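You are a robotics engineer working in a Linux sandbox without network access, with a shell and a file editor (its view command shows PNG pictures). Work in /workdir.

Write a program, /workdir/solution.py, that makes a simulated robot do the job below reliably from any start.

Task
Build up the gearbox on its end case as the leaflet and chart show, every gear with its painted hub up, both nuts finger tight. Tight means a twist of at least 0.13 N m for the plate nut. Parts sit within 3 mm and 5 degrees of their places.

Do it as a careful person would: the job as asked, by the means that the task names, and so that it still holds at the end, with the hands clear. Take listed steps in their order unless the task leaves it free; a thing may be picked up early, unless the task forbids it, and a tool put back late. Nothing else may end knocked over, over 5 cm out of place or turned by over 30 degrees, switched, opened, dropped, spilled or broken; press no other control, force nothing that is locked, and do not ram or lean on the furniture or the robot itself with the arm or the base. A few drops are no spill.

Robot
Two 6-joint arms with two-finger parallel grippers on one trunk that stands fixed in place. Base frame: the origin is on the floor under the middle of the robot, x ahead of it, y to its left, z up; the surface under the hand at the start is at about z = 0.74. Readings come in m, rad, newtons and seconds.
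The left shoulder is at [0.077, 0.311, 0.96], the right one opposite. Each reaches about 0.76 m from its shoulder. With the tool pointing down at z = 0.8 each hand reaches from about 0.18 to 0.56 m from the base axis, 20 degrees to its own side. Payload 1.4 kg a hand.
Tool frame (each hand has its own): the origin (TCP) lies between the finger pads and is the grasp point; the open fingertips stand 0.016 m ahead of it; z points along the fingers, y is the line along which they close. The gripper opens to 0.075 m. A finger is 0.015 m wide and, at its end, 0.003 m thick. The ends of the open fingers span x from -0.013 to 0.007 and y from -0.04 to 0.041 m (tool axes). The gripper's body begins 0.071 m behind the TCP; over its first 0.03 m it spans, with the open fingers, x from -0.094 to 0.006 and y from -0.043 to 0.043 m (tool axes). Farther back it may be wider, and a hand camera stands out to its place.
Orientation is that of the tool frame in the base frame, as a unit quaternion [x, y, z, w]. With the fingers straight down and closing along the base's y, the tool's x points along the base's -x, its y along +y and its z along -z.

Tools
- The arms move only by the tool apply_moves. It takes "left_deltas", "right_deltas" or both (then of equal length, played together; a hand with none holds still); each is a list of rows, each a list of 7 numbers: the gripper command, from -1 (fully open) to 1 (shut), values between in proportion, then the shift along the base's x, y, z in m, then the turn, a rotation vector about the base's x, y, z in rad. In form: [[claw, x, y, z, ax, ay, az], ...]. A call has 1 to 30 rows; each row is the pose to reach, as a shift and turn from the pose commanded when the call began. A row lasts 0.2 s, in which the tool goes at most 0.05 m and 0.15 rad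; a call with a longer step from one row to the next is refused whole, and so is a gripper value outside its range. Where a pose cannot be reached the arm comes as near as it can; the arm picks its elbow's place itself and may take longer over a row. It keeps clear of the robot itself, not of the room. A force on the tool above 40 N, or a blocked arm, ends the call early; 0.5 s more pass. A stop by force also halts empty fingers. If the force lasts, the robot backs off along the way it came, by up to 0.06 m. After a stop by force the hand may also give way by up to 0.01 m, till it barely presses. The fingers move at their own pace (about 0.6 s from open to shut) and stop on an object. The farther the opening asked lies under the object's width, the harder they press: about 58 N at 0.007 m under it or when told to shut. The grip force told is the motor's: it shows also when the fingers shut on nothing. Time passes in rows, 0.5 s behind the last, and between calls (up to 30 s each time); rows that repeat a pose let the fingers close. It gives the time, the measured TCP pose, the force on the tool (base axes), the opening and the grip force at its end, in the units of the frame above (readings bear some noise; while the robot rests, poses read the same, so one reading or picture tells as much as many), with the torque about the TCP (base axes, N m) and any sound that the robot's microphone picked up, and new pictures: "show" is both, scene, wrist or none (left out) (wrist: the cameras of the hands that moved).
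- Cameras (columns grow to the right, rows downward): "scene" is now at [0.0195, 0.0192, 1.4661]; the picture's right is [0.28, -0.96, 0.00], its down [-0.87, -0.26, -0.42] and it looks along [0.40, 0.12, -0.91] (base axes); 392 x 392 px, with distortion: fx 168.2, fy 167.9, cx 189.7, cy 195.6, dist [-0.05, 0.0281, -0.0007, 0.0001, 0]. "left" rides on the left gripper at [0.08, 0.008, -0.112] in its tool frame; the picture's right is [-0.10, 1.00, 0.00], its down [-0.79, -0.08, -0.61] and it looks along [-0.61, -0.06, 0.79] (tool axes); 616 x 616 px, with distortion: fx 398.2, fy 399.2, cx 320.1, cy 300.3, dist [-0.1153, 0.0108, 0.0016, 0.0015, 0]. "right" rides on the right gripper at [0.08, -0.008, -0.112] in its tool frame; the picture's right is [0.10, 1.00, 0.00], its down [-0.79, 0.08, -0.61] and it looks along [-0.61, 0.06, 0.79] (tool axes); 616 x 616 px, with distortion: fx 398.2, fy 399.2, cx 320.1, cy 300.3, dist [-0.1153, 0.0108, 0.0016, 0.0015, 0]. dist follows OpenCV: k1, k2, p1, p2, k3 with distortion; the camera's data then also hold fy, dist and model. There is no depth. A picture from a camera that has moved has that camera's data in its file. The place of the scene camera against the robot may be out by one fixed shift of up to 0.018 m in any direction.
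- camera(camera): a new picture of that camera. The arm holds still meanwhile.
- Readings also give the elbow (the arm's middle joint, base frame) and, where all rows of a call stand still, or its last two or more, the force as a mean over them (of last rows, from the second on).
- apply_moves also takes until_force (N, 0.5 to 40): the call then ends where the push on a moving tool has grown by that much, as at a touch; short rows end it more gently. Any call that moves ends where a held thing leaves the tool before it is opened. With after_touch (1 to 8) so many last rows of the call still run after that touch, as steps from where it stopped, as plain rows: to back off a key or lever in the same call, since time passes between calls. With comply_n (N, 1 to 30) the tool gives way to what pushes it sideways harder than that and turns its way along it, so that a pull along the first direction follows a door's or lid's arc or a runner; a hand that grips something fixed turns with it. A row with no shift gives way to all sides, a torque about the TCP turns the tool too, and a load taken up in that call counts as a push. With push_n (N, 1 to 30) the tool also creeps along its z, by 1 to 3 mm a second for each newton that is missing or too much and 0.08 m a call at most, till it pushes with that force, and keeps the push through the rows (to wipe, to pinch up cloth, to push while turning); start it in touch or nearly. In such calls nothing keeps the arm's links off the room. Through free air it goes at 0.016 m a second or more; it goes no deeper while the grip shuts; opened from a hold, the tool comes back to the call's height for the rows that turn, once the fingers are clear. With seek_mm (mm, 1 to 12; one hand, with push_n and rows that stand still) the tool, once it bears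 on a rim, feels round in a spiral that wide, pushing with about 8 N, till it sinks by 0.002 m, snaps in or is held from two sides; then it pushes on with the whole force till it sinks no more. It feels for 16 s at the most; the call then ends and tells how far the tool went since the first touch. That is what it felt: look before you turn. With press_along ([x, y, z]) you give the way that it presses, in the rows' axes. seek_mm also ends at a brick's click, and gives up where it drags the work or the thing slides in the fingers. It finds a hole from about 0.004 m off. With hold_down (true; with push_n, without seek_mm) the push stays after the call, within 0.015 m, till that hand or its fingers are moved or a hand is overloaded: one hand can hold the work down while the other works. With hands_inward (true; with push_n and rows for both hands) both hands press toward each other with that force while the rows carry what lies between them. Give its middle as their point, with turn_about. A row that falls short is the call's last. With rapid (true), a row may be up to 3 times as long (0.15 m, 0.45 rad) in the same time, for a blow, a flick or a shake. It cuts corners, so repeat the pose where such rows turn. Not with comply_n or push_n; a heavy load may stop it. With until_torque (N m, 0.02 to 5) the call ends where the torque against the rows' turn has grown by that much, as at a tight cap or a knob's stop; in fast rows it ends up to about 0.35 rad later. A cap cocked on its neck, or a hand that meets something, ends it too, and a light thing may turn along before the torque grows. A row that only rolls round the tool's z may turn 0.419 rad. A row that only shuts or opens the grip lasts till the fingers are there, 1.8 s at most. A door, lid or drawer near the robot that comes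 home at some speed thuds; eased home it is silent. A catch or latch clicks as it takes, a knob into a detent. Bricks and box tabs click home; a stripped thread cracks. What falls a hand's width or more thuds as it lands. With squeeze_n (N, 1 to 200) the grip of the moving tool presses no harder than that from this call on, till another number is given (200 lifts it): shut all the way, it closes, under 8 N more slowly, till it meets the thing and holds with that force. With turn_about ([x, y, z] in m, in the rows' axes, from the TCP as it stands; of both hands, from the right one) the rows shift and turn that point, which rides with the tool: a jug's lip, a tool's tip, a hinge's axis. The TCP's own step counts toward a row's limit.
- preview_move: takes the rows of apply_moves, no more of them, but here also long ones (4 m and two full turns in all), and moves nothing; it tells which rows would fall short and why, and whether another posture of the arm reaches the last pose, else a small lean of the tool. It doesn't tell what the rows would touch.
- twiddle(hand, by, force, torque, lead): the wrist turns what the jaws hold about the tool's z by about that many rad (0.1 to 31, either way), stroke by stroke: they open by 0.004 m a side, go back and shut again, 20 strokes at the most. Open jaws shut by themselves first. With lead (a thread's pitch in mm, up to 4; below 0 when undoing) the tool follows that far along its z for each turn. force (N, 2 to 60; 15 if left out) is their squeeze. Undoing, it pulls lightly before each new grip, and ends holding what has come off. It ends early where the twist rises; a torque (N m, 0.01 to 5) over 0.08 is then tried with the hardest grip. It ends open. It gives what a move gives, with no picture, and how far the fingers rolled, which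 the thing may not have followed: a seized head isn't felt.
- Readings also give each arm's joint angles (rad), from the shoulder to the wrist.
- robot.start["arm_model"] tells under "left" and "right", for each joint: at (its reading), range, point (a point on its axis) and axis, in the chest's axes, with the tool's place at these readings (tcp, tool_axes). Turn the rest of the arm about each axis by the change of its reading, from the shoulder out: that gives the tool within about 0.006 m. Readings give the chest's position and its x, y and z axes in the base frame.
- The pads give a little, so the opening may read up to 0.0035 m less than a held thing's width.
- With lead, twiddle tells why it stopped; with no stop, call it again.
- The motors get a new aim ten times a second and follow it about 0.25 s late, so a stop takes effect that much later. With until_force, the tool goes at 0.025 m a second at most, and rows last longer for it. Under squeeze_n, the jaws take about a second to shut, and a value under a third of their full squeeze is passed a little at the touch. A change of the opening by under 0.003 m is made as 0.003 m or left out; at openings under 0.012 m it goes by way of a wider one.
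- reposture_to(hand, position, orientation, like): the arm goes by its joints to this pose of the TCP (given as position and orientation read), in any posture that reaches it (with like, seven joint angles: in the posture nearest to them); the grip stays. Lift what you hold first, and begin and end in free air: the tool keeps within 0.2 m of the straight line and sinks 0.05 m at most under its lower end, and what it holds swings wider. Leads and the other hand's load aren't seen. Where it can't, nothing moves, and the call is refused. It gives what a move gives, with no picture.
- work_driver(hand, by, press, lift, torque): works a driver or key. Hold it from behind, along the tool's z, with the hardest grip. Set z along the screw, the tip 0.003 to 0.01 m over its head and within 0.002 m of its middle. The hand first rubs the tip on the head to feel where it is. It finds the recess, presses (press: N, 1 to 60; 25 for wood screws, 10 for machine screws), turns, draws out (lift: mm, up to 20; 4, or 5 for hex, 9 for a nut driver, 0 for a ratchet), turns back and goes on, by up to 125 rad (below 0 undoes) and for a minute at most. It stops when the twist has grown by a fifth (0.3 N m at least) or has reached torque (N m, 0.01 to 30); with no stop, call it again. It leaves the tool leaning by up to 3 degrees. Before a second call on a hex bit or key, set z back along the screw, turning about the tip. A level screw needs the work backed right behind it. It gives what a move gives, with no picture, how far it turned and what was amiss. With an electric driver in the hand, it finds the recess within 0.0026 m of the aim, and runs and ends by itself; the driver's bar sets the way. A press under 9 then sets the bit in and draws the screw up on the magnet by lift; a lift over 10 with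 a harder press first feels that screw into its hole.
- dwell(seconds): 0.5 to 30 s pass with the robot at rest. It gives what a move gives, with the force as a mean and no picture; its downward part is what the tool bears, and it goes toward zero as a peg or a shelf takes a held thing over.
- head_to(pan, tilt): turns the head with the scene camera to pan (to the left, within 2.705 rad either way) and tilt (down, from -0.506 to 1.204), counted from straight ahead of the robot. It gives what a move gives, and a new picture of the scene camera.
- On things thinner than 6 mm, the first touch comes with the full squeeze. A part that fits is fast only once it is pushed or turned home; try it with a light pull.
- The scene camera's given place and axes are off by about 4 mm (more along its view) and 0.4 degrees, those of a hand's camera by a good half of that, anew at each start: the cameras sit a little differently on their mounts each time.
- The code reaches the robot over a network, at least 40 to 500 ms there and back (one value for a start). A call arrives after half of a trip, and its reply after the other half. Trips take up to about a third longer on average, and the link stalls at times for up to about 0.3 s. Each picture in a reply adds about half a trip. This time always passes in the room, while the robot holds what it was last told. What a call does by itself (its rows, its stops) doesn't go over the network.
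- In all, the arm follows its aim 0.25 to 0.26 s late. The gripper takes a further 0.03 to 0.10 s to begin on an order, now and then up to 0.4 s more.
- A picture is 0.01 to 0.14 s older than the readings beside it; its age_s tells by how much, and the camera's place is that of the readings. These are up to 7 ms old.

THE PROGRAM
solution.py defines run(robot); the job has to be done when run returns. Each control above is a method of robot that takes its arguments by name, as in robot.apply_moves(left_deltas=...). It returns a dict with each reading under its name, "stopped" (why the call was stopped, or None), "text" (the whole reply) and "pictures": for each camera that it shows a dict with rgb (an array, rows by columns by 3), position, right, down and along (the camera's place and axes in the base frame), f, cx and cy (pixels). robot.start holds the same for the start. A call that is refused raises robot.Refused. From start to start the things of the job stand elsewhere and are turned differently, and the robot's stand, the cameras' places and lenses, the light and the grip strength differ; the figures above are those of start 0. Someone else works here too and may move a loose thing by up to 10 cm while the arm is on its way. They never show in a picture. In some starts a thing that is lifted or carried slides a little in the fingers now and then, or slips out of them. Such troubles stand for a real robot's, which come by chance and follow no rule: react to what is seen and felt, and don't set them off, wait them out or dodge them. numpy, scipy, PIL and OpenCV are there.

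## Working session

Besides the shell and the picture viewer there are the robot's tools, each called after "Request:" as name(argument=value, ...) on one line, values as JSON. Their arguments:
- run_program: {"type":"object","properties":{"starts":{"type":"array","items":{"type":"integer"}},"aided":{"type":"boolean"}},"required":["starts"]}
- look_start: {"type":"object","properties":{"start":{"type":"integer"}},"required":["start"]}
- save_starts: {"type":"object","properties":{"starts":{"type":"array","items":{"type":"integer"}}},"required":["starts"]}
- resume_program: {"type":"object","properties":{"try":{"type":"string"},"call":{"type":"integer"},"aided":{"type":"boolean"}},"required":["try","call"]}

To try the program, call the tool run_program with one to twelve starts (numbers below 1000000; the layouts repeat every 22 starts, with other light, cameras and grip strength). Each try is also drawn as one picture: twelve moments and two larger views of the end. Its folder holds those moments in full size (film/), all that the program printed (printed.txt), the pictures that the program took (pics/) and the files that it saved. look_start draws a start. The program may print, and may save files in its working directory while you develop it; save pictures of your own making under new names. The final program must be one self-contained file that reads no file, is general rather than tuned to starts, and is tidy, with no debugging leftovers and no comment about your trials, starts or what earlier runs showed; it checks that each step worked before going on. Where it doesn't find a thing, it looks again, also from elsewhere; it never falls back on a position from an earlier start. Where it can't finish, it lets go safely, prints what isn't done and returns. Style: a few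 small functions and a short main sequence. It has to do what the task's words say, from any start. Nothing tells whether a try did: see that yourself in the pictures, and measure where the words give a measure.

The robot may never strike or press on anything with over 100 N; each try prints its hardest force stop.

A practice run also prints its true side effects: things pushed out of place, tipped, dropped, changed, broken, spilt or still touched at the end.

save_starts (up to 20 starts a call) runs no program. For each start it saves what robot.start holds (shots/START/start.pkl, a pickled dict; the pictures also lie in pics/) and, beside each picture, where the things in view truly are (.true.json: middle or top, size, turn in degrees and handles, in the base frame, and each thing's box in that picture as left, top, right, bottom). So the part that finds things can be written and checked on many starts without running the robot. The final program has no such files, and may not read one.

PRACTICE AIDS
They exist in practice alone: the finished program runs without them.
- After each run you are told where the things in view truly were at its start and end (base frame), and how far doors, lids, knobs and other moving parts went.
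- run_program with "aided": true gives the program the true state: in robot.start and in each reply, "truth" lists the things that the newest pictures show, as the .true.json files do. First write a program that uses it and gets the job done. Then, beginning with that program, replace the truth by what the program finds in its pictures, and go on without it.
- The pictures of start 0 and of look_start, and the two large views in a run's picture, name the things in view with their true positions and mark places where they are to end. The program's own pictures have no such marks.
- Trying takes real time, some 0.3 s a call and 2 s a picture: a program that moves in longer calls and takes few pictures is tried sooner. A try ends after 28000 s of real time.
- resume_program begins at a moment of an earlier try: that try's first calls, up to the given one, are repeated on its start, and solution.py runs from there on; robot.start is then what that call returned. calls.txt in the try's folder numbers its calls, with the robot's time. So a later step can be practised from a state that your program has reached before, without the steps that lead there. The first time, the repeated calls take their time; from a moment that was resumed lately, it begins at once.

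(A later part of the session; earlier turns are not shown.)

```bash
cd /workdir && cat src/d_find.py src/e_arm.py
```

```text
# ---------------------------------------------------------------- finding things

def band(inner, outer):
    return lambda x, y: (inner ** 2 <= x * x + y * y) & (x * x + y * y <= outer ** 2)


def frame(inner, outer):
    return lambda x, y: ~((abs(x) < inner[0]) & (abs(y) < inner[1])) & (abs(x) < outer[0]) & (abs(y) < outer[1])


def twin(shape, apart):
    return lambda x, y: shape(x, abs(y) - apart)


@dataclass(frozen=True)
class Kind:
    """A kind of part: it is held by its neck, above its floor. Its looks are (height, colour class, area) in mm."""
    name: str
    radius: float
    height: float
    neck: float
    floor: float
    mass: float
    looks: tuple


def gear(paint, teeth):
    neck, floor, face = (15, 10, (10, "grey", band(17, teeth - 2))) if teeth > 20 else (teeth, 0, (5, "grey", band(14, 18)))
    return Kind(paint + " gear", (teeth + 1) * MM, 20 * MM, neck * MM, floor * MM, teeth ** 2 * 2.9e-4,
                ((20, paint, band(12.4, 14.8)), (20, "dark", band(0, 8)), (5, "wood", band(teeth + 7, teeth + 13)), face))


WHITE, YELLOW, GREEN, BLUE, ORANGE, RED = (gear(paint, teeth) for paint, teeth in (
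    ("white", 18), ("yellow", 23), ("green", 27), ("blue", 31), ("orange", 35), ("red", 40)))
PAINTED = YELLOW, GREEN, BLUE, ORANGE, RED
SLEEVE = Kind("sleeve", 14 * MM, 10 * MM, 14 * MM, 0, 0.02,
              ((10, "dark", band(10.8, 13.2)), (5, "wood", band(19, 25))))
HUB = Kind("brass hub", 28 * MM, 10 * MM, 28 * MM, 0, 0.15,
           ((10, "grey", band(12.5, 18.5)), (10, "brass", band(21.5, 26.5)), (5, "wood", band(34, 40))))
BEARING = Kind("bearing", 21 * MM, 12 * MM, 21 * MM, 0, 0.08,
               ((12.5, "pink", band(14.5, 18)), (12.5, "grey", band(10.8, 12)), (5, "wood", band(27, 33))))
NUT = Kind("nut", 11 * MM, 13 * MM, 8.5 * MM, 4.5 * MM, 0.02,
           ((12.5, "dim", band(0, 3.8)), (12.5, "brass", band(6.3, 8.3)), (5, "wood", band(16, 22))))
PLATE = Kind("plate", 112 * MM, 10 * MM, 7.5 * MM, 3.5 * MM, 0.25,
             ((10, "grey", frame((22, 54), (27, 106))), (5, "wood", twin(band(0, 14), 29)),
              (5, "wood", frame((34, 114), (42, 122)))))
CASE = Kind("case", 150 * MM, 163 * MM, 0, 0, 0,
            ((5, "dark", frame((62, 118), (76, 126))), (5, "wood", frame((84, 134), (94, 144))),
             (20, "grey", frame((0, 0), (35, 90)))))


def ramp(values, low, high):
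    return np.clip((values - low) / (high - low), 0, 1)


def colour_class(colours, name):
    """From 0 to 1: how well each colour fits the class of that name."""
    if name == "wood":
        return woodiness(colours)
    hue, saturation, value = cv2.split(cv2.cvtColor(colours, cv2.COLOR_RGB2HSV))

    def tinted(middle, width, least):
        near = ramp(abs((hue - middle + 180) % 360 - 180), width * 1.4, width * 0.8)
        return near * ramp(saturation, least - 0.1, least + 0.05) * ramp(value, 0.15, 0.3)

    if name in PAINTS:
        return tinted(*PAINTS[name])
    pale = ramp(saturation, 0.36, 0.22)
    if name == "brass":
        golden = tinted(50, 16, 0.15) * ramp(value, 0.3, 0.45) * (1 - 0.8 * woodiness(colours))
        return np.maximum(golden, pale * ramp(value, 0.8, 1.0))
    return {"dark": ramp(value, 0.55, 0.35), "dim": ramp(value, 0.8, 0.45), "white": pale * ramp(value, 0.45, 0.65),
            "grey": np.maximum(pale, ramp(value, 0.4, 0.25))}[name]


PAINTS = {"red": (0, 12, 0.45), "pink": (0, 22, 0.25), "orange": (24, 10, 0.35), "yellow": (54, 10, 0.35),
          "green": (135, 35, 0.3), "blue": (220, 30, 0.3)}


class Plan:
    """The colour classes on the bench as seen from above, fused over views."""

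    def __init__(self, views, low, high, cell):
        self.views, self.low, self.cell, self.open = views, np.array(low), cell, 1.0
        self.shape, self.layers = tuple(((high - self.low) / cell).astype(int)), {}

    def sights(self, height):
        """Each view with the part of the grid that it covers, the pixels there and how well they are seen."""
        for view in self.views:
            first, last = (np.clip(((c - self.low) / self.cell).astype(int), 0, self.shape) for c in view.footprint())
            if (last > first + 1).all():
                corner, eye = self.low + first * self.cell, view.pose[0] - UP * BENCH
                pixels = view.from_above(corner, last - first, self.cell, height * MM)
                x, y = (np.float32(corner[k] - eye[k] + self.cell * np.arange(last[k] - first[k])) for k in (0, 1))
                near = 1 / (x[:, None] ** 2 + y ** 2 + np.float32(eye[2] ** 2))
                weight = view.sample(view.clear, pixels) * near * near * near * np.float32(0.1 * eye[2] ** 4)
                yield view, np.s_[first[0]:last[0], first[1]:last[1]], pixels, weight

    def layer(self, height, name):
        """A colour class at that height, and how well each cell is seen."""
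        if (height, name) not in self.layers:
            total, seen = np.zeros((2, *self.shape), np.float32)
            for view, part, pixels, weight in self.sights(height):
                total[part] += view.sample(colour_class(view.colours()[:PALM_ROW], name), pixels) * weight
                seen[part] += weight
            self.layers[height, name] = np.uint8([255 * total / (seen + 1e-9), 255 * np.minimum(seen / 0.02, 1)])
        return self.layers[height, name] / np.float32(255)

    def scores(self, kind, yaw=0.0):
        """From 0 to 1 for each cell: how much it looks like the middle of such a thing."""
        reach = int((kind.radius + 16 * MM) / self.cell)
        steps = np.arange(-reach, reach + 1) * self.cell / MM
        x, y = (spread(steps, steps) @ rot_z(yaw)[:2, :2]).T
        score = 1.0
        for height, name, area in kind.looks:
            kernel = area(x, y).reshape(len(steps), -1).astype(np.float32)
            share, seen = self.layer(height, name)
            fits, seen = (cv2.filter2D(image, -1, kernel / kernel.sum()) for image in (share * seen, seen))
            score = score * np.clip(fits / np.maximum(seen, 0.4 if name == "wood" else 0.7), 0, 1)
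        return score

    def cells(self, points):
        """Column and row of these places."""
        return np.rint((np.asarray(points)[..., :2] - self.low) / self.cell).astype(np.int32)[..., ::-1]

    def places(self, mask):
        return self.low + np.argwhere(mask) * self.cell

    def bare(self):
        """Where the bench top is seen to be bare."""
        wood, seen = self.layer(5, "wood")
        return (wood * seen > 0.8).astype(np.uint8)

    def bench(self):
        """The outline of the largest stretch of bench top, as corners."""
        _, labels, stats, _ = cv2.connectedComponentsWithStats(cv2.morphologyEx(self.bare(), cv2.MORPH_OPEN, disc(0.01 / self.cell)))
        return cv2.convexHull(self.places(labels == 1 + stats[1:, -1].argmax()).astype(np.float32))[:, 0]

    def within(self, outline, taken=(), doubtful=()):
        """Keeps later finds inside an outline and off the discs (x, y, radius) that are taken."""
        self.open = cv2.fillConvexPoly(np.zeros(self.shape, np.float32), self.cells(outline), 1)
        for discs, weight in ((doubtful, 0.5), (taken, 0)):
            for x, y, radius in discs:
                cv2.circle(self.open, self.cells((x, y)).tolist(), int(radius / self.cell), weight, -1)
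        return self

    def find(self, kind, count=1, yaws=(0.0,)):
        """The best places for such things, as (score, position, yaw)."""
        all_scores = np.array([self.scores(kind, yaw) for yaw in yaws])
        scores, found = all_scores.max(0) * self.open, []
        for _ in range(count):
            at, score = peak(scores)
            row, column = np.rint(at).astype(int)
            found.append((score, self.low + at * self.cell, yaws[all_scores[:, row, column].argmax()]))
            cv2.circle(scores, (int(column), int(row)), int(1.5 * kind.radius / self.cell), 0, -1)
        return found


# ---------------------------------------------------------------- measuring by edges

def arc(x, y, z, radius, middle=0.0, half=np.pi, count=28):
    """Points on a level circle, each with the edge's direction there."""
    a = middle + half * (2 * (np.arange(count) + 0.5) / count - 1)
    return np.c_[x + radius * np.cos(a), y + radius * np.sin(a), z + 0 * a, -np.sin(a), np.cos(a), 0 * a]


def segment(a, b, count):
    a, b = np.array(a), np.array(b)
    return np.c_[a + (b - a) * ((np.arange(count) + 0.5) / count)[:, None], np.tile((b - a) / length(b - a), (count, 1))]


def bearing_of(vector):
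    return np.arctan2(vector[1], vector[0])


def flanks(x, y, low, high, radius, eye, count):
    """The two upright edges of a cylinder, as seen from `eye`."""
    way = eye[:2] - (x, y)
    angles = bearing_of(way) + np.arccos(min(1, radius / length(way))) * np.array([-1, 1])
    feet = np.c_[x + radius * np.cos(angles), y + radius * np.sin(angles)]
    return np.vstack([segment([*foot, low], [*foot, high], count) for foot in feet])


def rectangle(half_x, half_y, z, count):
    corners = np.array([[-1, -1, 1], [1, -1, 1], [1, 1, 1], [-1, 1, 1]]) * [half_x, half_y, z]
    return np.vstack([segment(a, b, count) for a, b in zip(corners, np.roll(corners, -1, 0))])


def block_outline(half_x, half_y, height, eye):
    """The outline of a flat block: its foot on the sides that face the eye, its top on the others."""
    edges = rectangle(half_x, half_y, height, 20)
    edges[np.cross(eye - edges[:, :3], edges[:, 3:])[:, 2] > 0, 2] = 0
    return edges


def trace(view, image, points, directions, reach):
    """The strongest edge near each point: its pixel, its normal, and whether there is one."""
    pixels = view.project(points)
    along = view.project(points + directions * 1e-4) - pixels
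    along /= length(along)[:, None] + 1e-12
    normals, steps = along[:, ::-1] * [-1, 1], np.arange(-reach - 1, reach + 1.1, 0.5)
    profile = sum(view.sample(image, (pixels + k * along)[:, None] + normals[:, None] * steps[:, None]) for k in (-1, 0, 1))
    slope, steps = length(profile[:, 2:] - profile[:, :-2]) / 3, steps[1:-1]
    crests = np.where(slope[:, 1:-1] >= np.maximum(slope[:, :-2], slope[:, 2:]), slope[:, 1:-1], 0)
    best = (crests * np.exp(-0.8 * (steps[1:-1] / reach) ** 2)).argmax(1) + 1
    before, top, after = (slope[np.arange(len(best)), best + k] for k in (-1, 0, 1))
    offset = steps[best] + np.clip((before - after) / (2 * (before - 2 * top + after) - 1e-9), -1, 1) / 2
    return pixels + normals * offset[:, None], normals, view.sees(points) & (crests.max(1) > 0.025)


def fit_edges(views, outline, pose, doubt, reaches, paint=False):
    """Shifts and turns a thing, within `doubt`, till its outline lies on edges; gives its pose and the share that does."""
    x, doubt = np.zeros(6), np.array(doubt) + 1e-6
    for reach in reaches:
        now, found = shifted(pose, x), []
        for view in views:
            edges = outline(placed(inverted(now), view.pose[0]))
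            pixels, normals, good = trace(view, view.contrasts(paint), placed(now, edges[:, :3]), edges[:, 3:] @ now[1].T, reach)
            found.append((view, edges[good, :3], pixels[good], normals[good]))

        def misses(by):
            moved = shifted(pose, by)
            return np.concatenate([((v.project(placed(moved, p)) - at) * n).sum(1) for v, p, at, n in found])

        for _ in range(4):
            miss, slopes = jacobian(misses, x)
            weight = 1 / (1 + (miss / (reach / 4)) ** 2)
            x -= np.linalg.solve((slopes.T * weight) @ slopes + np.diag(doubt ** -2.0),
                                 slopes.T @ (weight * miss) + x / doubt ** 2)
    now = shifted(pose, x)
    shown = sum(v.sees(placed(now, outline(placed(inverted(now), v.pose[0]))[:, :3])).sum() for v in views)
    return now, (abs(misses(x)) < 0.8).sum() / max(shown, 12)


def standing(position, yaw=0.0, height=0.0):
    return np.r_[position[:2], BENCH + height], rot_z(yaw)


Post = namedtuple("Post", "x y radius foot top")


def post(*sizes):
    return Post(*np.array(sizes) * MM)


SHORT, LEFT, RIGHT = post(-35.5, 49.5, 9.9, 30, 54), post(0, 29, 9.9, 30, 157), post(0, -29, 9.9, 30, 157)
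PILLARS = [post(0, y, 11, 20, 143) for y in (92, -92)]
STUDS = [post(0, y, 4.9, 153, 163) for y in (92, -92)]
MIDDLE = post(0, 0, 0, 143, 163)


def case_outline(eye, covered=0.0, capped=False):
    """The case's edges; the long shafts are hidden up to the height `covered`, the pillars' tops if it is capped."""
    edges, cap = [block_outline(78 * MM, 128 * MM, 8 * MM, eye)], np.eye(6)[2] * MIDDLE.foot
    for x, y, radius, foot, top in (LEFT, RIGHT):
        edges += [arc(x, y, top, 7.85 * MM), flanks(x, y, np.clip(covered, 70 * MM, top - 4 * MM), top - 3 * MM, radius, eye, 12)]
    edges += [arc(x, y, top, 4 * MM, count=14) for x, y, _, _, top in STUDS]
    if capped:
        edges += [part_outline(PLATE, eye - cap[:3]) + cap]
    else:
        edges += [arc(x, y, top, 10 * MM, bearing_of(eye[:2] - (x, y)), 2.2) for x, y, _, _, top in PILLARS]
    return np.vstack(edges + ([] if covered > SHORT.top else [arc(SHORT.x, SHORT.y, SHORT.top, 7.85 * MM)]))


def part_outline(kind, eye):
    """A part's edges in its own frame: the origin under its middle, z up."""
    near = bearing_of(eye)

    def ring(z, radius, side=0, half=np.pi, y=0):
        return arc(0, y * MM, z * MM, radius * MM, near + side * np.pi, half, int(9 * half))

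    if kind is PLATE:
        holes = [ring(10, radius, y=y) for y, radius in ((29, 21.35), (-29, 21.35), (92, 5.15), (-92, 5.15))]
        return np.vstack([block_outline(28 * MM, 108 * MM, kind.height, eye)] + holes)
    if kind is NUT:
        corners = arc(0, 0, kind.height, kind.neck / np.cos(np.pi / 6), np.pi / 6, count=6)[:, :3]
        sides = [segment(a, b, 5) for a, b in zip(corners, np.roll(corners, -1, 0))]
        sides += [segment(c * [1, 1, 0.3], c * [1, 1, 0.85], 5) for c in corners if np.cos(bearing_of(c) - near) > -0.45]
        return np.vstack(sides + [ring(13, 5), ring(0, 11, 0, 1)] + [ring(1.3, 11.55, side, 0.9) for side in (0.45, -0.45)])
    steep = eye[2] - kind.height > 0.1 * length(eye)
    if kind is SLEEVE:
        wall, edges = (1, 9, 13.9), [ring(10, 13.1, 1, 1.2), ring(0.1, 13.8, 0, 1.3), ring(10, 11.2, 0, 0.7)]
        edges += [ring(0.8, 10.2, 1, 0.7)] if eye[2] > 0.55 * length(eye) else []
    elif kind is HUB:
        wall, edges = (0, 10, 28), [ring(10, 28, 1, 1.5), ring(0, 27.8, 0, 1), ring(10, 11.2), ring(10, 20), ring(10, 27.9, 0, 1.5)]
    elif kind is BEARING:
        wall, edges = (1, 11, 21), [ring(12, 20, 1, 1.1), ring(0.65, 21, 0, 1.2), ring(12, 13.25), ring(12, 17.9), ring(11, 10.2, 1, 1.2)]
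    else:
        bore = [ring(20, 10.5, 0, 1.2), ring(19.2, 10.25, 1, 1.5)] if kind is WHITE else [ring(20, 12.1)]
        wall, edges = (12.5, 19.5, 15.2), [ring(20, 15.1, 1, 1.4), ring(11.4, 15.2, 0, 1.3)] + bore
    return np.vstack(edges[:None if steep else 2] + [flanks(0, 0, *np.array(wall) * MM, eye, 6)])


def likeliest(view, outline, pose, moves, paint):
    """The one of these shifts and turns of a thing that puts its outline on the most edges."""
    edges = outline(placed(inverted(pose), view.pose[0]))
    points, ways = edges[:, :3] @ pose[1].T, edges[:, 3:] @ pose[1].T
    along = view.project(pose[0] + points + ways * 1e-4) - view.project(pose[0] + points)
    along /= length(along)[:, None] + 1e-12
    moved = points @ Rotation.from_rotvec(moves[:, 3:]).as_matrix().transpose(0, 2, 1) + (pose[0] + moves[:, :3])[:, None]
    pixels = view.project(moved.reshape(-1, 3)).reshape(len(moves), -1, 2)
    image = cv2.GaussianBlur(view.contrasts(paint), (0, 0), 0.8) / 8
    across, down = (view.sample(cv2.Sobel(image, -1, *way) * view.clear[..., None], pixels) for way in ((1, 0), (0, 1)))
    slope = length(down * along[:, :1] - across * along[:, 1:])
    return shifted(pose, moves[np.tanh(slope / 0.025).mean(1).argmax()])


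def measure(view, outline, pose, moves, doubt, paint=False):
    """Where a thing lies in a close picture, at or near this pose, and the share of its outline that was found."""
    stayed = fit_edges([view], outline, pose, doubt, (4, 3, 2), paint)
    moved = fit_edges([view], outline, likeliest(view, outline, pose, moves, paint), np.array(doubt) * 2, (3, 2, 2), paint)
    return moved if moved[1] > max(stayed[1] + 0.1, 0.48) else stayed


# ---------------------------------------------------------------- moving an arm

STIFFNESS = np.array([80, 80, 80, 10, 10, 10.0])
LIFT = np.eye(6)[1]
SETTLING = np.array([0, 2, 4, 0, 1, 0]) * 1e-3
RUN_UP = np.array([12, 20, -20, 20, -20, 20]) * 1e-3


class Arm:
    """One arm: it keeps track of its commanded angles and moves to true poses."""

    def __init__(self, robot, hand):
        self.robot, self.hand, self.side = robot, hand, 1 if hand == "left" else -1
        start, picture = robot.start, robot.start["pictures"][hand]
        tool = np.array(start[hand + "_position"]), Rotation.from_quat(start[hand + "_orientation"]).as_matrix()
        axes = Rotation.from_matrix(np.array([picture[k] for k in ("right", "down", "along")]).T).as_matrix()
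        self.model = Model(self.side, carried(inverted(tool), (np.array(picture["position"]), axes)))
        self.gap, self.held, self.view, self.trim = FULL_OPENING, None, None, np.zeros(6)
        self.read(start)
        self.aim, self.adrift = self.q, True

    def read(self, reply):
        self.q, self.opening = np.delete(reply[self.hand + "_joint angles"], 2), reply[self.hand + "_gripper_width"]
        self.reply = reply

    def load(self):
        return self.held.kind.mass if self.held else 0.0

    def state(self):
        return self.q, np.clip((self.q - self.aim) / 0.008, -1, 1), self.load()

    def tool(self):
        return self.model.tool(*self.state())

    def droop(self, q, load):
        """How far the joints come to rest from their command."""
        return SETTLING + (self.model.torques(q, load) - self.model.torques(q, 0)) / STIFFNESS

    def friction(self, q):
        """How far each joint's command must lead for it to move."""
        weight = abs(self.model.torques(q, self.load()))
        return np.array([6.5, 12 + 1.2 * weight[1], 12 + 1.1 * weight[2], 16.5, 10, 10]) * 1e-3

    def aim_for(self, pose, push=0.0):
        """The command that brings the tool to a true pose, or as near as the joints allow, to push down there."""
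        load = self.load() - push / 9.8
        q = self.model.readings_for(pose, load)
        return np.clip(q - self.droop(q, load), Q_MIN + 0.025, Q_MAX - 0.025)

    def play(self, aims, look=False, **options):
        """Commands these angles, a row each or more where a step is long; False if the robot stopped or fell short."""
        aims = self.through(aims)
        for first in range(0, len(aims), 30):
            batch, origin = aims[first:first + 30], forward(self.side, self.aim)
            rows = [[1 - 2 * self.gap / FULL_OPENING, *difference(forward(self.side, q), origin)] for q in batch]
            show = "wrist" if look and first + 30 >= len(aims) else "none"
            reply = self.robot.apply_moves(**{self.hand + "_deltas": np.array(rows).tolist()}, show=show, **options)
            self.read(reply)
            done = not reply["stopped"] and "out of reach" not in reply["text"]
            self.aim = batch[-1] if done else self.q
            self.adrift |= not done or "push_n" in options
            if not done:
                break
        if look:
            shown = reply if show == "wrist" else self.robot.camera(camera=self.hand)
            self.view = View(shown["pictures"][self.hand], self.model, *self.state(), self.opening)
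        return done

    def reposture(self, q):
        """Goes to these angles by a move that sets the command outright."""
        position, R = forward(self.side, q)
        self.read(self.robot.reposture_to(hand=self.hand, position=position.tolist(), like=np.insert(q, 2, 0).tolist(),
                                          orientation=Rotation.from_matrix(R).as_quat().tolist()))
        self.aim, self.adrift = q, False

    def between(self, a, b):
        """Even steps by the joints, each short enough for a row."""
        for count in range(1, 99):
            aims = np.linspace(a, b, count + 1)
            poses = [forward(self.side, q) for q in aims]
            steps = np.array([difference(*pair) for pair in zip(poses[1:], poses)])
            if length(steps[:, :3]).max() < 0.047 and length(steps[:, 3:]).max() < 0.145:
                return list(aims[1:])

    def through(self, aims):
        """Rows from the present command through these."""
        return [q for a, b in zip([self.aim] + aims, aims) for q in self.between(a, b)]

    def line(self, start, pose, stride):
        """Poses on the straight way from one to another."""
        way = difference(pose, start)
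        count = int(max(length(way[:3]) / stride, length(way[3:]) / (4 * stride))) + 1
        return [shifted(start, way * k / count) for k in range(count + 1)]

    def follow(self, poses, push=0.0, **options):
        """Goes along true poses; each joint's command leads by its friction."""
        aims = np.array([self.aim_for(pose, push) for pose in poses])
        steps = np.diff(aims, axis=0)
        ways = np.clip(8 * steps / (abs(steps).max() + 1e-6), -1, 1)
        aims = [q + self.friction(q) * way for q, way in zip(aims[1:], ways)]
        return self.play(aims + aims[-1:], **options)

    def glide(self, pose, stride=15 * MM, **options):
        return self.follow(self.line(self.tool(), pose, stride), **options)

    def sweep(self):
        """The tool's shift per radian of the shoulder's lifting joint."""
        tool, points, axes = linkage(self.side, self.q)
        return np.cross(axes[1], tool[0] - points[1])

    def settle(self, pose, above=0.0, **options):
        """Comes to rest over a pose. Each joint runs up from the same side as always, and learns what it falls short."""
        lift = LIFT * above / self.sweep()[2]
        aim = self.aim_for(pose) + lift
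        lead = self.friction(aim) * np.sign(RUN_UP) + self.trim
        back = aim - RUN_UP - lead
        run = [aim + lead - RUN_UP * share for share in (1, 0.75, 0.5, 0.25, 0, 0)]
        self.play([(self.aim + back) / 2, back, back] + run, **options)
        short = self.model.readings_for(pose) + lift - self.model.readings_for(self.tool())
        self.trim = np.clip(self.trim + 0.3 * np.clip(short, -0.012, 0.012), -0.012, 0.012)

    def poise(self, pose, above, within):
        """Comes to rest so that the shoulder alone can lower the tool onto a pose; False if it keeps missing."""
        for _ in range(5):
            self.settle(pose, above)
            off = self.tool()[0] - pose[0]
            miss = off - self.sweep() * off[2] / self.sweep()[2]
            note('   poise', np.r_[miss[:2], off[2]] * 1e3, self.trim * 1e3, self.held and self.held.kind.name, np.r_[self.q - self.aim, self.model.torques(self.q, 1) - self.model.torques(self.q, 0)].round(4).tolist())
            if length(miss) < within:
                break
        return length(miss) < 3 * MM

    def lower(self, height, push, **options):
        """Lowers the tool by the shoulder alone, while friction holds the other joints, and pushes there."""
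        lever = -self.sweep()[2]
        lead = (self.tool()[0][2] - height) / lever + push * lever / STIFFNESS[1]
        return self.play([self.aim + LIFT * lead * share for share in (0.2, 0.4, 0.6, 0.8, 1, 1)], **options)

    def grip(self, gap, **options):
        self.gap = min(gap, FULL_OPENING)
        self.play([self.aim] * 3, **options)
```

```bash
cd /workdir && cat src/f_plan.py src/g_bench.py
```

```text
# ---------------------------------------------------------------- keeping clear, and choosing grips

def finger_points():
    """Points over one finger's inner and outer face."""
    points = []
    for z, back in zip(np.linspace(16, -50, 10), (-4, -12, -21, -30, -39, -52, -72, -94, -94, -94)):
        for x in np.linspace(back, 6, int((6 - back) / 10) + 2):
            points += [(x, 0, z), (x, 3 + (16 - z) * 0.3 * np.interp(x, (back, 0), (0.3 if z > -35 else 1, 1)), z)]
    return np.array(points) * MM


FINGER_SKIN = finger_points()
# Balls that fill the gripper's body, its camera and the wrist: x, y, z, radius.
BODY = np.r_[np.c_[spread(np.linspace(-88, 0, 9), np.linspace(-39, 39, 7), [-68, -86]), np.full(126, 7)],
             [(-44, 0, z, 36) for z in (-115, -140, -166)],
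             [(x, y, z, 14) for x, z in ((25, -120), (50, -120), (84, -116), (84, -124)) for y in (-10, 10)]] * MM
# Where each hand rests: x, y, z of the tool, heading and lean in degrees.
RESTS = {1: (0.25, 0.52, 1.0, 5, 3), -1: (0.25, -0.34, 1.0, 0, 3)}
LEANS = np.radians([-20, -10, 0, 10, 20, 25, 30, 35, 40, 44, 48, 51, 54, 57])


def balls(side, pose, q, gap):
    """The hand and forearm as balls (x, y, z, radius) in the base frame."""
    skin = np.vstack(fingers(FINGER_SKIN, gap))
    elbow, wrist, palm = linkage(side, q)[1][2:5]
    limb = np.r_[np.linspace(elbow, wrist, 6), [(wrist + palm) / 2]]
    return np.c_[np.r_[placed(pose, np.r_[skin, BODY[:, :3]]), limb], np.r_[np.zeros(len(skin)), BODY[:, 3], [0.042] * 7]]


def clearance(side, balls, obstacles):
    """The least room between an arm's balls and upright cylinders (x, y, radius, top), the other arm at rest, or the bench."""
    other = np.linspace(SHOULDER[:2] * [1, -side], RESTS[-side][:2], 5)
    obstacles = np.r_[obstacles, [(x, y, 0.11, 0.6) for x, y in other]]
    near = obstacles[cdist(obstacles[:, :2], balls[::9, :2]).min(1) < 0.16]
    beside, above = cdist(balls[:, :2], near[:, :2]) - near[:, 2], balls[:, 2:3] - BENCH - near[:, 3]
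    room = np.hypot(np.maximum(beside, 0), np.maximum(above, 0)) + np.minimum(np.maximum(beside, above), 0)
    room = np.minimum(room.min(1, initial=1.0), np.where(balls[:, 3] > 0, balls[:, 2] - BENCH, 1.0))
    return (room - balls[:, 3]).min()


def in_hand(kind, lean):
    """A part's pose in the tool's frame when it is held with this lean, the fingertips on its floor."""
    R = facing(0, lean)
    corner = np.array([3.5 * (lean - 0.9), 0, max(0, -9.5 * lean)]) * MM + UP * kind.floor
    return inverted((corner - R @ [5.5 * MM, 0, 16 * MM], R))


def lean_of(inner):
    return np.arctan2(-inner[1][0, 2], -inner[1][2, 2])


def holding(inner, place, yaw):
    """The tool's pose at which a held part stands upright at a place."""
    return carried((place, rot_z(yaw)), inverted(inner))


def raised(pose, by):
    return pose[0] + UP * by, pose[1]


@dataclass
class Site:
    """Where a part is taken or left. The jaws open by `spare` and meet one of its `flats`, if it has any;
    the hand comes down by `rise`, may stop short by one of the `falls`, and turns by `swing` either way."""
    pose: tuple
    obstacles: np.ndarray
    spare: float
    flats: int = 0
    rise: float = 40 * MM
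    falls: tuple = (0.0,)
    swing: float = 0.0


Grip = namedtuple("Grip", "cost arm inner yaw fall")


def cheapest(grips):
    return min(grips, key=lambda grip: grip.cost)


def strain(arm, pose):
    """How awkward a pose is for the arm."""
    q = arm.model.readings_for(pose)
    return 0.05 / slack(q) + (q[4] - np.pi / 2) ** 2 + 0.1 * q[5] ** 2 if slack(q) > 0.05 else np.inf


def best_grip(arm, kind, inner, site):
    """The best heading for an arm that holds a part so at a site; its cost is infinite if there is none."""
    place, tries, best = site.pose[0], [], Grip(np.inf, arm, inner, 0, 0)
    yaws = bearing_of(place - arm.model.shoulder) + np.radians(np.arange(-105, 106, 7.5))
    if site.flats:
        yaws = bearing_of(site.pose[1][:, 0]) + np.arange(site.flats) * 2 * np.pi / site.flats
    lean = lean_of(inner)
    for yaw in yaws:
        poses = [holding(inner, place, yaw + by) for by in {-site.swing, 0, site.swing}]
        cost = max(strain(arm, raised(pose, by)) for pose in poses for by in (0, site.rise))
        tries.append((cost + 2.5 * (lean - 0.4) ** 2, yaw, poses))
    for cost, yaw, poses in sorted(tries, key=lambda t: t[0]):
        for fall in site.falls:
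            if cost + 20 * fall + 0.4 < best.cost:
                room = min(clearance(arm.side, balls(arm.side, low, arm.model.readings_for(low), 2 * kind.neck + site.spare), site.obstacles)
                           for low in (raised(pose, fall) for pose in poses))
                if room > 3 * MM:
                    best = cheapest([best, Grip(cost + 20 * fall + 4 * MM / min(room, 10 * MM), arm, inner, yaw, fall)])
    return best


def grips(arms, kind, site):
    """The possible ways to hold a part at a site, the best first."""
    ways = [best_grip(arm, kind, in_hand(kind, lean), site) for arm in arms for lean in LEANS]
    return sorted((grip for grip in ways if grip.cost < np.inf), key=lambda grip: grip.cost)


def route(arm, pose, obstacles):
    """Commands for a way to a pose that rises over everything in between, and the least room along it."""
    start, best = arm.tool(), (-1.0, None)
    for height, draw in spread([0.965, 1.0, 1.04], [0, 0.08, 0.16]):
        tops = []
        for position, R in (start, pose):
            out = (position - arm.model.shoulder) * [1, 1, 0]
            back = min(draw, max(length(out) - 0.35, 0)) * out / length(out)
            tops.append((np.r_[(position - back)[:2], max(height, position[2])], R))
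        up, down = ([arm.aim_for(p) for p in arm.line(*leg, 0.035)] for leg in ((start, tops[0]), (tops[1], pose)))
        aims, room = arm.through(up[1:] + down[:1] + down), 20 * MM
        for q in aims:
            tool = arm.model.tool(q + arm.droop(q, arm.load()))
            ends = min(length(tool[0] - end[0]) for end in (start, pose))
            body = np.vstack([balls(arm.side, tool, q, arm.opening)] + ([arm.held.balls(tool)] if arm.held else []))
            room = min(room, clearance(arm.side, body, obstacles) + max(0, 20 * MM - ends / 4))
        best = max(best, (room, aims), key=lambda b: b[0])
        if room > 19 * MM:
            break
    return best


# ---------------------------------------------------------------- what lies where

STOCK = {PLATE: 1, WHITE: 1, YELLOW: 2, GREEN: 2, BLUE: 2, ORANGE: 1, RED: 1, BEARING: 2, HUB: 2, SLEEVE: 4, NUT: 2}
AREA = (0.12, -0.55), (0.9, 0.9)
REACH = cv2.convexHull(np.float32(np.vstack([arc(SHOULDER[0], y, 0, 0.76)[:, :2] for y in (SHOULDER[1], -SHOULDER[1])])))[:, 0]
# The robot's own trunk and the feet of its arms, with room to spare, as cylinders: x, y, radius, top over the bench.
TRUNK = [(0.13, y, 0.05, 0.14) for y in np.linspace(-0.41, 0.41, 28)] + [(0.06, y, 0.09, 0.27) for y in (0.3, -0.3)]
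# Looks over the bench: x, y, z of the tool, heading and lean in degrees. The last one is the arm's resting place.
LOOKS = {"left": [(0.42, 0.54, 1.0, 15, 20), (0.36, 0.50, 0.98, 60, 5), (0.40, 0.40, 0.98, -45, 20), (0.44, 0.30, 1.0, 0, 22),
                  (0.44, 0.12, 1.0, -25, 20), (0.36, 0.24, 0.98, -90, 8), (0.25, 0.20, 1.0, -5, 0), RESTS[1]],
         "right": [(0.43, -0.34, 1.0, -5, 20), (0.34, -0.28, 0.98, -55, 5), (0.40, -0.22, 0.98, 55, 20), (0.45, -0.12, 1.0, 0, 22),
                   (0.42, 0.02, 1.0, 25, 20), (0.35, -0.08, 0.98, 100, 8), (0.25, -0.06, 1.0, 10, 0), RESTS[-1]]}


def look_pose(x, y, z, heading, lean):
    return np.array([x, y, z]), facing(np.radians(heading), np.radians(lean))


@dataclass(eq=False)
class Part:
    """A part with its pose: in the base frame, or in the tool's while it is held."""
    kind: Kind
    pose: tuple

    def cylinders(self):
        x, y, z = self.pose[0] - UP * BENCH
        if self.kind is PLATE:
            spots = placed(self.pose, spread([-18 * MM, 0, 18 * MM], np.linspace(-98, 98, 15) * MM, [0]))
            return [(x, y, 12 * MM, z + PLATE.height) for x, y, _ in spots]
        return [(x, y, self.kind.radius, z + 10 * MM), (x, y, min(self.kind.neck, 15 * MM), z + self.kind.height)]

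    def hull(self):
        """Points round the part, in its own frame."""
        if self.kind is PLATE:
            return np.vstack([rectangle(28 * MM, 108 * MM, z, 12)[:, :3] for z in (0, PLATE.height)])
        rings = (0, self.kind.radius), (10 * MM, self.kind.radius), (self.kind.height, self.kind.neck)
        return np.vstack([arc(0, 0, z, radius, count=16)[:, :3] for z, radius in rings])

    def measure(self, view, pose, moves, doubt):
        return measure(view, lambda eye: part_outline(self.kind, eye), pose, moves, doubt, self.kind in PAINTED)

    def balls(self, tool):
        points = placed(carried(tool, self.pose), self.hull())
        return np.c_[points, np.zeros(len(points))]


class Bench:
    """The map of the bench, the case, the loose parts and whatever else stands in the way."""

    def __init__(self, views):
        self.grains = calibrate(views)
        plan = Plan(views, *AREA, 3 * MM)
        self.outline = cv2.intersectConvexConvex(plan.bench(), REACH)[1][:, 0]
        score, position, yaw = plan.within(self.outline).find(CASE, 1, np.radians(np.arange(-14, 15, 2)))[0]
        if score < 0.25:
            raise Trouble("the end case was not found")
        self.case = fit_edges(views, case_outline, standing(position, yaw), [0.01, 0.01, 0, 0, 0, 0.05], (8, 5, 3, 2))[0]
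        self.parts, self.built, self.duds = [], [], []
        for view in views:
            self.hide_case(view)
        self.search(views)
        self.walls = self.find_walls(plan)

    def at(self, post, height=0.0):
        """The place on a post's axis at that height over the bench."""
        return placed(self.case, np.r_[post[:2], height])

    def hide_case(self, view):
        for post in (LEFT, RIGHT, *PILLARS, *STUDS):
            view.hide(placed(self.case, np.vstack([arc(*post[:2], z, post[2] + 2 * MM)[:, :3] for z in post[3:]])))

    def taken(self, but=None):
        return [c[:3] for part in self.parts if part is not but for c in part.cylinders()] + [c[:3] for c in self.case_cylinders()]

    def missing(self):
        """How many parts of each kind are unaccounted for."""
        return Counter(STOCK) - Counter(part.kind for part in self.parts + self.built)

    def forget(self, part):
        """Gives up a part that is not where it seemed to be."""
        self.parts.remove(part)
        self.duds.append(part)

    def search(self, views, least=0.2):
        """Adds the missing parts that these views show."""
        coarse, fine = Plan(views, *AREA, 3 * MM), Plan(views, *AREA, 1.25 * MM)
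        for kind, count in self.missing().items():
            plan, yaws = (coarse, np.radians(np.arange(-90, 90, 3))) if kind is PLATE else (fine, (0.0,))
            duds = [(*part.pose[0][:2], 12 * MM) for part in self.duds if part.kind is kind]
            for score, position, yaw in plan.within(self.outline, self.taken(), duds).find(kind, count, yaws):
                note('   found', kind.name, '%.2f' % score, position * 1e3)
                if score > least:
                    self.parts.append(Part(kind, standing(position, yaw)))

    def find_walls(self, plan):
        """Whatever stands at the back of the bench, as a row of cylinders on the first cells that hide its top."""
        wood, seen = plan.layer(5, "wood")
        hidden = ((wood < 0.3) & (seen > 0.5)).astype(np.uint8)
        for x, y, radius in self.taken():
            cv2.circle(hidden, plan.cells((x, y)).tolist(), int((radius + 15 * MM) / plan.cell), 0, -1)
        hidden = cv2.morphologyEx(hidden, cv2.MORPH_OPEN, disc(4))
        hidden[:plan.cells(self.case[0])[1] + 30] = 0
        feet = [plan.low + plan.cell * np.array([hidden[:, k].argmax(), k]) for k in range(0, plan.shape[1], 5) if hidden[:, k].any()]
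        return [(x + 0.02 + back, y, 0.02, top) for x, y in feet for back, top in ((0, 0.05), (0.008, 0.12), (0.02, 0.27))]

    def case_cylinders(self):
        rim = [(x, y, 9 * MM, 13 * MM) for x, y in rectangle(70 * MM, 120 * MM, 0, 16)[:, :2]]
        body = [(x, y, 40 * MM, 21 * MM) for x, y in spread([-0.02, 0.02], np.linspace(-0.075, 0.075, 5))]
        posts = [(x, y, radius, top) for x, y, radius, _, top in (SHORT, LEFT, RIGHT, *PILLARS, *STUDS)]
        return [(*self.at(np.array(c))[:2], *c[2:]) for c in rim + body + posts]

    def obstacles(self, but=None):
        parts = [c for part in self.parts + self.built if part is not but for c in part.cylinders()]
        return np.array(TRUNK + self.walls + self.case_cylinders() + parts)

    def free_places(self, kind):
        """Poses on the bench that leave room round such a part."""
        obstacles, spots = self.obstacles(), spread(np.arange(0.2, 0.6, 0.025), np.arange(-0.4, 0.6, 0.025))
        for spot, yaw in product(spots, np.radians(np.arange(0, 180, 22.5)) if kind is PLATE else [0.0]):
            own = np.array(Part(kind, standing(spot, yaw)).cylinders())
            room = cdist(own[:, :2], obstacles[:, :2]) - obstacles[:, 2] - own[:, 2:3]
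            if room.min() > 20 * MM and all(cv2.pointPolygonTest(self.outline, c[:2], True) > c[2] + 0.03 for c in own):
                yield standing(spot, yaw)

    def seat(self, post):
        """The height at which the next part on a post comes to rest."""
        below = [part for part in self.built if length((part.pose[0] - self.at(post))[:2]) < 5 * MM]
        return post.foot + sum(part.kind.height for part in below)


def survey(arms):
    """Each hand looks over its side of the bench, and comes to rest there."""
    views = []
    for arm in arms:
        arm.reposture(arm.aim_for(look_pose(*LOOKS[arm.hand][-1])))
    for arm in arms:
        for look in LOOKS[arm.hand]:
            aims = arm.between(arm.aim, arm.aim_for(look_pose(*look)))
            arm.play(aims + aims[-1:] * 2, look=True)
            views.append(arm.view)
    return views
```

```bash
cd /workdir && cat src/h_work.py src/i_build.py
```

```text
# ---------------------------------------------------------------- taking parts and standing them down

HOVER = 14 * MM
STEPS = np.arange(-8, 8.1, 0.8) * MM
STROKE, LEAD, TIGHT = np.radians(120), 0.5 * MM, 0.3


def travel(arm, bench, pose, look=True):
    """Takes the hand over everything to a pose, and there a picture."""
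    if arm.adrift:
        arm.glide(raised(arm.tool(), max(0.96 - arm.tool()[0][2], 0)), 0.035)
        arm.reposture(arm.aim)
    room, aims = route(arm, pose, bench.obstacles())
    if room < 19 * MM:
        note('  room', room * 1e3)
    if room < 6 * MM:
        raise Trouble(f"the {arm.hand} arm has no free way")
    done = arm.play(aims + aims[-1:], look)
    check_grip(arm)
    if not done:
        raise Trouble(f"the {arm.hand} arm was stopped on its way")
    if look:
        orient(arm, bench)


def check_grip(arm):
    if arm.held and arm.opening < 2 * arm.held.kind.neck - 7 * MM:
        kind, arm.held = arm.held.kind, None
        raise Trouble(f"the {kind.name} slipped out")


def park(arms, bench, but=None):
    """Takes the arms to their resting places."""
    for arm in arms:
        rest = look_pose(*LOOKS[arm.hand][-1])
        if arm is not but:
            if length(arm.tool()[0] - rest[0]) > 0.04:
                travel(arm, bench, rest, look=False)
            arm.adrift = True


def orient(arm, bench):
    """Places the arm's newest picture on the map."""
    view, clear = arm.view, arm.view.clear.copy()
    bench.hide_case(view)
    if arm.held:
        view.hide(arm.held.balls(view.tool())[:, :3])
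    before = view.tool()
    count = locate(view, bench.grains)
    view.clear = clear
    note('   loc', count, difference(view.tool(), before) * 1e3)


def loose_site(bench, part):
    return Site(part.pose, bench.obstacles(part), 12 * MM, 2 if part.kind is PLATE else 0)


def post_site(bench, kind, post):
    seat = bench.seat(post)
    pose, rise = (bench.at(post, seat), bench.case[1]), post.top + HOVER - seat
    if kind is PLATE:
        return Site(pose, bench.obstacles(), 6 * MM, 2, rise, (10 * MM,))
    if kind is NUT:
        return Site(pose, bench.obstacles(), 16 * MM, 0, rise, swing=STROKE / 2)
    falls = np.arange(4 * MM, np.clip(post.top - seat - 10 * MM, 5 * MM, 55 * MM), 8 * MM)
    return Site(pose, bench.obstacles(), 10 * MM, 0, rise, tuple(falls))


def through_cost(bench, part, puts):
    """The cost of the best way to take a loose part and keep that hold for one of the grips `puts`, and its first grip."""
    site = loose_site(bench, part)
    ways = [(take.cost + put.cost, take) for put in puts for take in [best_grip(put.arm, part.kind, put.inner, site)]]
    return min(ways, key=lambda way: way[0], default=(np.inf, None))


def choose(arms, bench, kind, puts):
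    """The handiest part of a kind and the grip to take it with; it may have to be stood down on its way."""
    loose = [part for part in bench.parts if part.kind is kind]
    ways = [(*through_cost(bench, part, puts), part) for part in loose]
    if all(way[0] == np.inf for way in ways):
        ways = [(take.cost, take, part) for part in loose for take in grips(arms, kind, loose_site(bench, part))]
    if not ways or not puts:
        raise Trouble(f"no {kind.name} can be brought to its place")
    return min(ways, key=lambda way: way[0])[1:]


def inspect(arm, bench, part, grip):
    """Measures a loose part from close by; gives the grip that fits it as it lies."""
    turns = {NUT: np.radians(np.arange(-30, 30, 6)), PLATE: np.radians(np.arange(-3, 3.1, 1))}.get(part.kind, [0])
    travel(arm, bench, raised(holding(grip.inner, part.pose[0], grip.yaw), 40 * MM))
    keep('see', arm.view, part)
    pose, share = part.measure(arm.view, part.pose, spread(STEPS, STEPS, [0], [0], [0], turns),
                               [2 * MM, 2 * MM, 0.4 * MM, 0, 0, 0.05])
    note('   see %.2f' % share, difference(pose, part.pose) * 1e3)
    if share < 0.4:
        bench.forget(part)
        raise Trouble(f"the {part.kind.name} is not where it was")
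    change, part.pose = difference(pose, part.pose), pose
    return grip._replace(yaw=grip.yaw + change[5]) if part.kind is PLATE else grip


def pick(bench, part, grip):
    """Takes a loose part, after a close look at it."""
    arm, kind = grip.arm, part.kind
    arm.gap = 2 * kind.neck + 12 * MM
    grip = inspect(arm, bench, part, grip)
    low = holding(grip.inner, part.pose[0], grip.yaw)
    for _ in range(4):
        arm.glide(raised(low, 17 * MM), 10 * MM)
        arm.poise(low, 12 * MM, 2 * MM)
        arm.lower(low[0][2], 0.4 if kind in (NUT, PLATE) else 1)
        note('   landed', difference(arm.tool(), low) * 1e3)
        if abs(arm.tool()[0][2] - low[0][2] - 0.3 * MM) < 2.5 * MM:
            break
    arm.grip(0, squeeze_n=200)
    bench.parts.remove(part)
    off = difference(arm.tool(), low)
    note('   down', off * 1e3, 'width %.1f' % (arm.opening * 1e3), arm.reply[arm.hand + '_force'])
    if abs(arm.opening - 2 * kind.neck + 1.0 * MM) > 3 * MM or off[2] > 4 * MM:
        raise Trouble(f"the {kind.name} was not gripped well")
    yaw = grip.yaw
    if kind is NUT:
        yaw += (bearing_of(part.pose[1][:, 0]) - yaw + np.pi / 6) % (np.pi / 3) - np.pi / 6
    position, R = carried(inverted(arm.tool()), (part.pose[0], rot_z(yaw)))
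    arm.held = Part(kind, (position * [1, 0, 1], R))


def stand_down(arm, bench, puts):
    """Stands the held part on a free place from which one of the grips `puts` can fetch it."""
    kind, ways = arm.held.kind, []
    for pose in sorted(bench.free_places(kind), key=lambda pose: length(pose[0] - [0.38, puts[0].arm.side * 0.15, BENCH]))[:60]:
        leave = best_grip(arm, kind, arm.held.pose, loose_site(bench, Part(kind, pose)))
        if leave.cost < np.inf and len(ways) < 8:
            ways.append((leave.cost + through_cost(bench, Part(kind, pose), puts[:4])[0], leave, pose))
    if not ways:
        raise Trouble(f"there is no place for the {kind.name}")
    _, leave, pose = min(ways, key=lambda way: way[0])
    low = holding(leave.inner, pose[0], leave.yaw)
    note('   stand', pose[0] * 1e3, np.degrees(leave.yaw))
    travel(arm, bench, raised(low, 25 * MM), look=False)
    arm.settle(low, 12 * MM)
    arm.lower(low[0][2], 1)
    position, R = carried(arm.tool(), arm.held.pose)
    bench.parts.append(Part(kind, standing(position, bearing_of(R[:, 0]))))
    arm.held = None
    arm.grip(2 * kind.neck + 12 * MM)
    arm.glide(raised(low, 30 * MM))


def look_again(arms, bench, near):
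    """Looks for what is missing: first round a place, then all over the bench."""
    sights = sorted(zip(bench.grains, [(arm, look) for arm in arms for look in LOOKS[arm.hand]]),
                    key=lambda sight: length(sight[0].view.pose[0] - near) + 1 - sight[0].view.sees(near[None])[0])
    views = []
    for batch, least in ((sights[:2], 0.4), (sights[2:5], 0.3), (sights[5:], 0.2)):
        if not bench.missing():
            return
        for _, (arm, look) in sorted(batch, key=lambda sight: sight[1][0].side):
            park(arms, bench, but=arm)
            arm.gap = FULL_OPENING
            travel(arm, bench, look_pose(*look))
            bench.hide_case(arm.view)
            views.append(arm.view)
        keep('look', views, bench)
        bench.search(views, least)


# ---------------------------------------------------------------- putting parts in their places

def check_hold(arm):
    """Measures in the newest picture how the part now lies in the fingers."""
    check_grip(arm)
    view, tool = arm.view, arm.view.tool()
    slips = spread(STEPS, [0], STEPS, [0], np.linspace(-0.4, 0.4, 17), [0]) @ block_diag(tool[1], tool[1]).T
    pose, share = arm.held.measure(view, carried(tool, arm.held.pose), slips, [1.2 * MM] * 3 + [0.02] * 3)
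    inner = carried(inverted(tool), pose)
    note('   held %.2f' % share, difference(inner, arm.held.pose) * 1e3)
    if share > 0.45:
        arm.held.pose = inner
    view.hide(arm.held.balls(tool)[:, :3])


def check_case(view, bench):
    """The case's pose as this picture has it."""
    shifts = spread(STEPS * 0.75, STEPS * 0.75, STEPS[2::4] * 0.75, [0], [0], [0]) @ block_diag(view.pose[1], np.eye(3)).T
    covered, capped = bench.seat(RIGHT), bench.seat(MIDDLE) > MIDDLE.foot
    case, share = measure(view, lambda eye: case_outline(eye, covered, capped), bench.case, shifts, [1.5 * MM] * 3 + [0.002] * 3)
    note('   case %.2f' % share, difference(case, bench.case) * 1e3)
    return case if share > 0.3 else bench.case


@dataclass
class Course:
    """How a part in some hold is brought down a post."""
    grip: Grip
    case: tuple
    post: Post

    def at(self, height, turned=0.0):
        """The tool's pose with the part at that height."""
        return holding(self.grip.inner, placed(self.case, [self.post.x, self.post.y, height]), self.grip.yaw + turned)

    def stroke(self, height, stir=0.0):
        """The poses of a clockwise stroke down a thread; stirring feels for the thread's start."""
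        steps = np.linspace(0, 1, 29 if stir else 17)
        offs = stir * np.sin(np.pi * steps) * np.array([np.cos(6 * np.pi * steps), np.sin(6 * np.pi * steps), 0 * steps])
        return [(position + off, R) for step, off in zip(steps, offs.T)
                for position, R in [self.at(height - LEAD * step, -STROKE * step)]]


def hover(arm, bench, post):
    """Holds the part upright over a post and measures both."""
    kind = arm.held.kind
    site = post_site(bench, kind, post)
    for _ in range(4):
        grip = best_grip(arm, kind, arm.held.pose, site)
        if grip.cost == np.inf:
            break
        yaw = grip.yaw + site.swing
        over = holding(grip.inner, bench.at(post, post.top + HOVER), yaw)
        if arm.adrift or length(difference(over, arm.tool()) * [1, 1, 0.3, 0.1, 0.1, 0.1]) > 0.02:
            travel(arm, bench, over, look=False)
        arm.settle(over, look=True)
        keep('over', arm.view, arm.held, bench.case, bench.seat(LEFT))
        check_hold(arm)
        if length(difference(arm.held.pose, grip.inner)[3:]) < 0.08:
            return Course(grip._replace(inner=arm.held.pose, yaw=yaw), check_case(arm.view, bench), post)
    raise Trouble(f"the {kind.name} cannot be brought to its place in this hold")


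def enter(arm, bench, post, depth):
    """Lowers the held part till it has gone on a post by some depth."""
    for _ in range(5):
        course = hover(arm, bench, post)
        top = course.at(post.top)
        if arm.poise(top, 9 * MM, 1.2 * MM):
            arm.lower(top[0][2] - 7 * MM, 1.5)
            off = difference(arm.tool(), top)
            note('   on', off * 1e3, arm.reply[arm.hand + '_force'])
            check_grip(arm)
            if off[2] < -depth and length(off[:2]) < 5 * MM:
                return course
        arm.glide(course.at(post.top + HOVER), 8 * MM)
    raise Trouble(f"the {arm.held.kind.name} did not go on")


def thread(arm, bench, post):
    """Puts the held part on a shaft, takes it as far down as the hand can follow, and lets it go."""
    kind, seat = arm.held.kind, bench.seat(post)
    course = enter(arm, bench, post, 3.5 * MM)
    grip, case = course.grip, course.case
    arm.glide(course.at(seat + grip.fall), 6 * MM, push=0.5)
    note('   low', difference(arm.tool(), course.at(seat + grip.fall)) * 1e3, arm.reply[arm.hand + '_force'])
    arm.held = None
    arm.grip(2 * kind.neck + 10 * MM, look=True)
    part = Part(kind, (placed(case, [post.x, post.y, seat]), case[1]))
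    keep('after', arm.view, [part], case)
    arm.view.hide(placed(case, np.vstack([arc(post.x, post.y, z, post.radius)[:, :3] for z in (seat + kind.height, post.top + 0.01)])))
    pose, share = part.measure(arm.view, part.pose, spread([0], [0], np.arange(-10, 60, 0.5) * MM, *[[0]] * 3), [1 * MM] * 3 + [0] * 3)
    note('   seat %.2f' % share, (pose[0] - part.pose[0]) * 1e3)
    bench.built.append(Part(kind, (bench.at(post, seat), bench.case[1])))
    arm.glide(course.at(post.top + HOVER), 20 * MM)


def cap(arm, bench, post):
    """Puts the held plate over the studs and the bearings."""
    course = enter(arm, bench, post, 3.5 * MM)
    grip, case = course.grip, course.case
    arm.glide(course.at(post.foot + 5 * MM), 3 * MM, push=2, look=True)
    note('   low', difference(arm.tool(), course.at(post.foot)) * 1e3, arm.reply[arm.hand + '_force'])
    keep('over', arm.view, arm.held, case, bench.seat(LEFT))
    arm.glide(arm.tool())
    arm.held = None
    arm.grip(2 * PLATE.neck + 6 * MM)
    arm.glide(course.at(post.top + HOVER), 5 * MM, look=True)
    keep('after', arm.view, [Part(PLATE, (placed(case, [0, 0, post.foot]), case[1]))], case)
    bench.built.append(Part(PLATE, (bench.at(post, post.foot), bench.case[1])))


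def start_nut(arm, bench, post):
    """Turns the held nut onto its stud, till a light pull shows that the thread has taken."""
    for _ in range(6):
        course = hover(arm, bench, post)
        top = course.at(post.top)
        arm.poise(top, 8 * MM, 1 * MM)
        arm.lower(top[0][2] - 2 * MM, 0.5)
        arm.follow(course.stroke(post.top - 1 * MM, 2.5 * MM), push=1)
        low = arm.tool()[0][2]
        arm.glide(course.at(post.top + 13 * MM, -STROKE), 3 * MM)
        check_grip(arm)
        note('   pull %.1f' % ((arm.tool()[0][2] - low) * 1e3))
        if arm.tool()[0][2] - low < 6.5 * MM:
            arm.glide(course.at(post.top - 1.5 * MM, -STROKE), 3 * MM)
            return course
    raise Trouble("the nut did not take its thread")


def twisted(arm, poses, torque):
    """Turns along these poses; True if the twist against the turn grew by that much."""
    arm.follow(poses, until_torque=torque)
    return "torque" in (arm.reply["stopped"] or "")


def screw(arm, bench, post):
    """Runs the held nut down its stud, stroke by stroke with a soft grip, and tightens it with a hard one."""
    course = start_nut(arm, bench, post)
    course.grip, arm.held = course.grip._replace(inner=in_hand(NUT, lean_of(course.grip.inner))), None
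    bench.built.append(Part(NUT, (bench.at(post, post.foot), bench.case[1])))
    for height in post.top - 1.5 * MM - LEAD * np.arange(25):
        stroke = course.stroke(max(height, post.foot))
        arm.grip(2 * NUT.neck + 16 * MM)
        if arm.adrift:
            arm.reposture(arm.aim_for(arm.tool()))
        arm.follow(stroke[::-1])
        arm.grip(0, squeeze_n=25)
        if twisted(arm, stroke, 0.12) and height < post.foot + 1.5 * MM:
            arm.grip(0, squeeze_n=200)
            if twisted(arm, [shifted(arm.tool(), np.eye(6)[5] * -by) for by in np.arange(0, 0.45, 0.016)], TIGHT):
                break
    else:
        raise Trouble("the nut did not come tight")
    arm.grip(2 * NUT.neck + 16 * MM)
    arm.glide(raised(arm.tool(), 30 * MM), 8 * MM)


def fit(arms, bench, kind, post, mount):
    """Fetches a part and mounts it; after a mishap it is stood down or looked for, and fetched anew."""
    puts = grips(arms, kind, post_site(bench, kind, post))
    for _ in range(8):
        take, part = choose(arms, bench, kind, puts)
        arm = take.arm
        note('  >', kind.name, arm.hand, 'cost %.1f' % take.cost, np.degrees([np.arccos(-take.inner[1][2, 2]), take.yaw]))
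        try:
            park(arms, bench, but=arm)
            pick(bench, part, take)
            return mount(arm, bench, post)
        except Trouble as trouble:
            note(trouble)
        if arm.held:
            stand_down(arm, bench, puts)
        else:
            arm.grip(2 * kind.neck + 12 * MM)
            look_again(arms, bench, np.r_[arm.tool()[0][:2], BENCH])
    raise Trouble(f"the {kind.name} could not be fitted")


STACK = [(YELLOW, SHORT), (RED, RIGHT), (WHITE, LEFT), (HUB, RIGHT), (SLEEVE, LEFT), (ORANGE, RIGHT), (YELLOW, LEFT),
         (SLEEVE, RIGHT), (SLEEVE, LEFT), (BLUE, RIGHT), (GREEN, LEFT), (HUB, RIGHT), (SLEEVE, LEFT), (GREEN, RIGHT),
         (BLUE, LEFT), (BEARING, RIGHT), (BEARING, LEFT)]
ORDER = [(kind, post, thread) for kind, post in STACK] + [(PLATE, MIDDLE, cap)] + [(NUT, stud, screw) for stud in STUDS]
```

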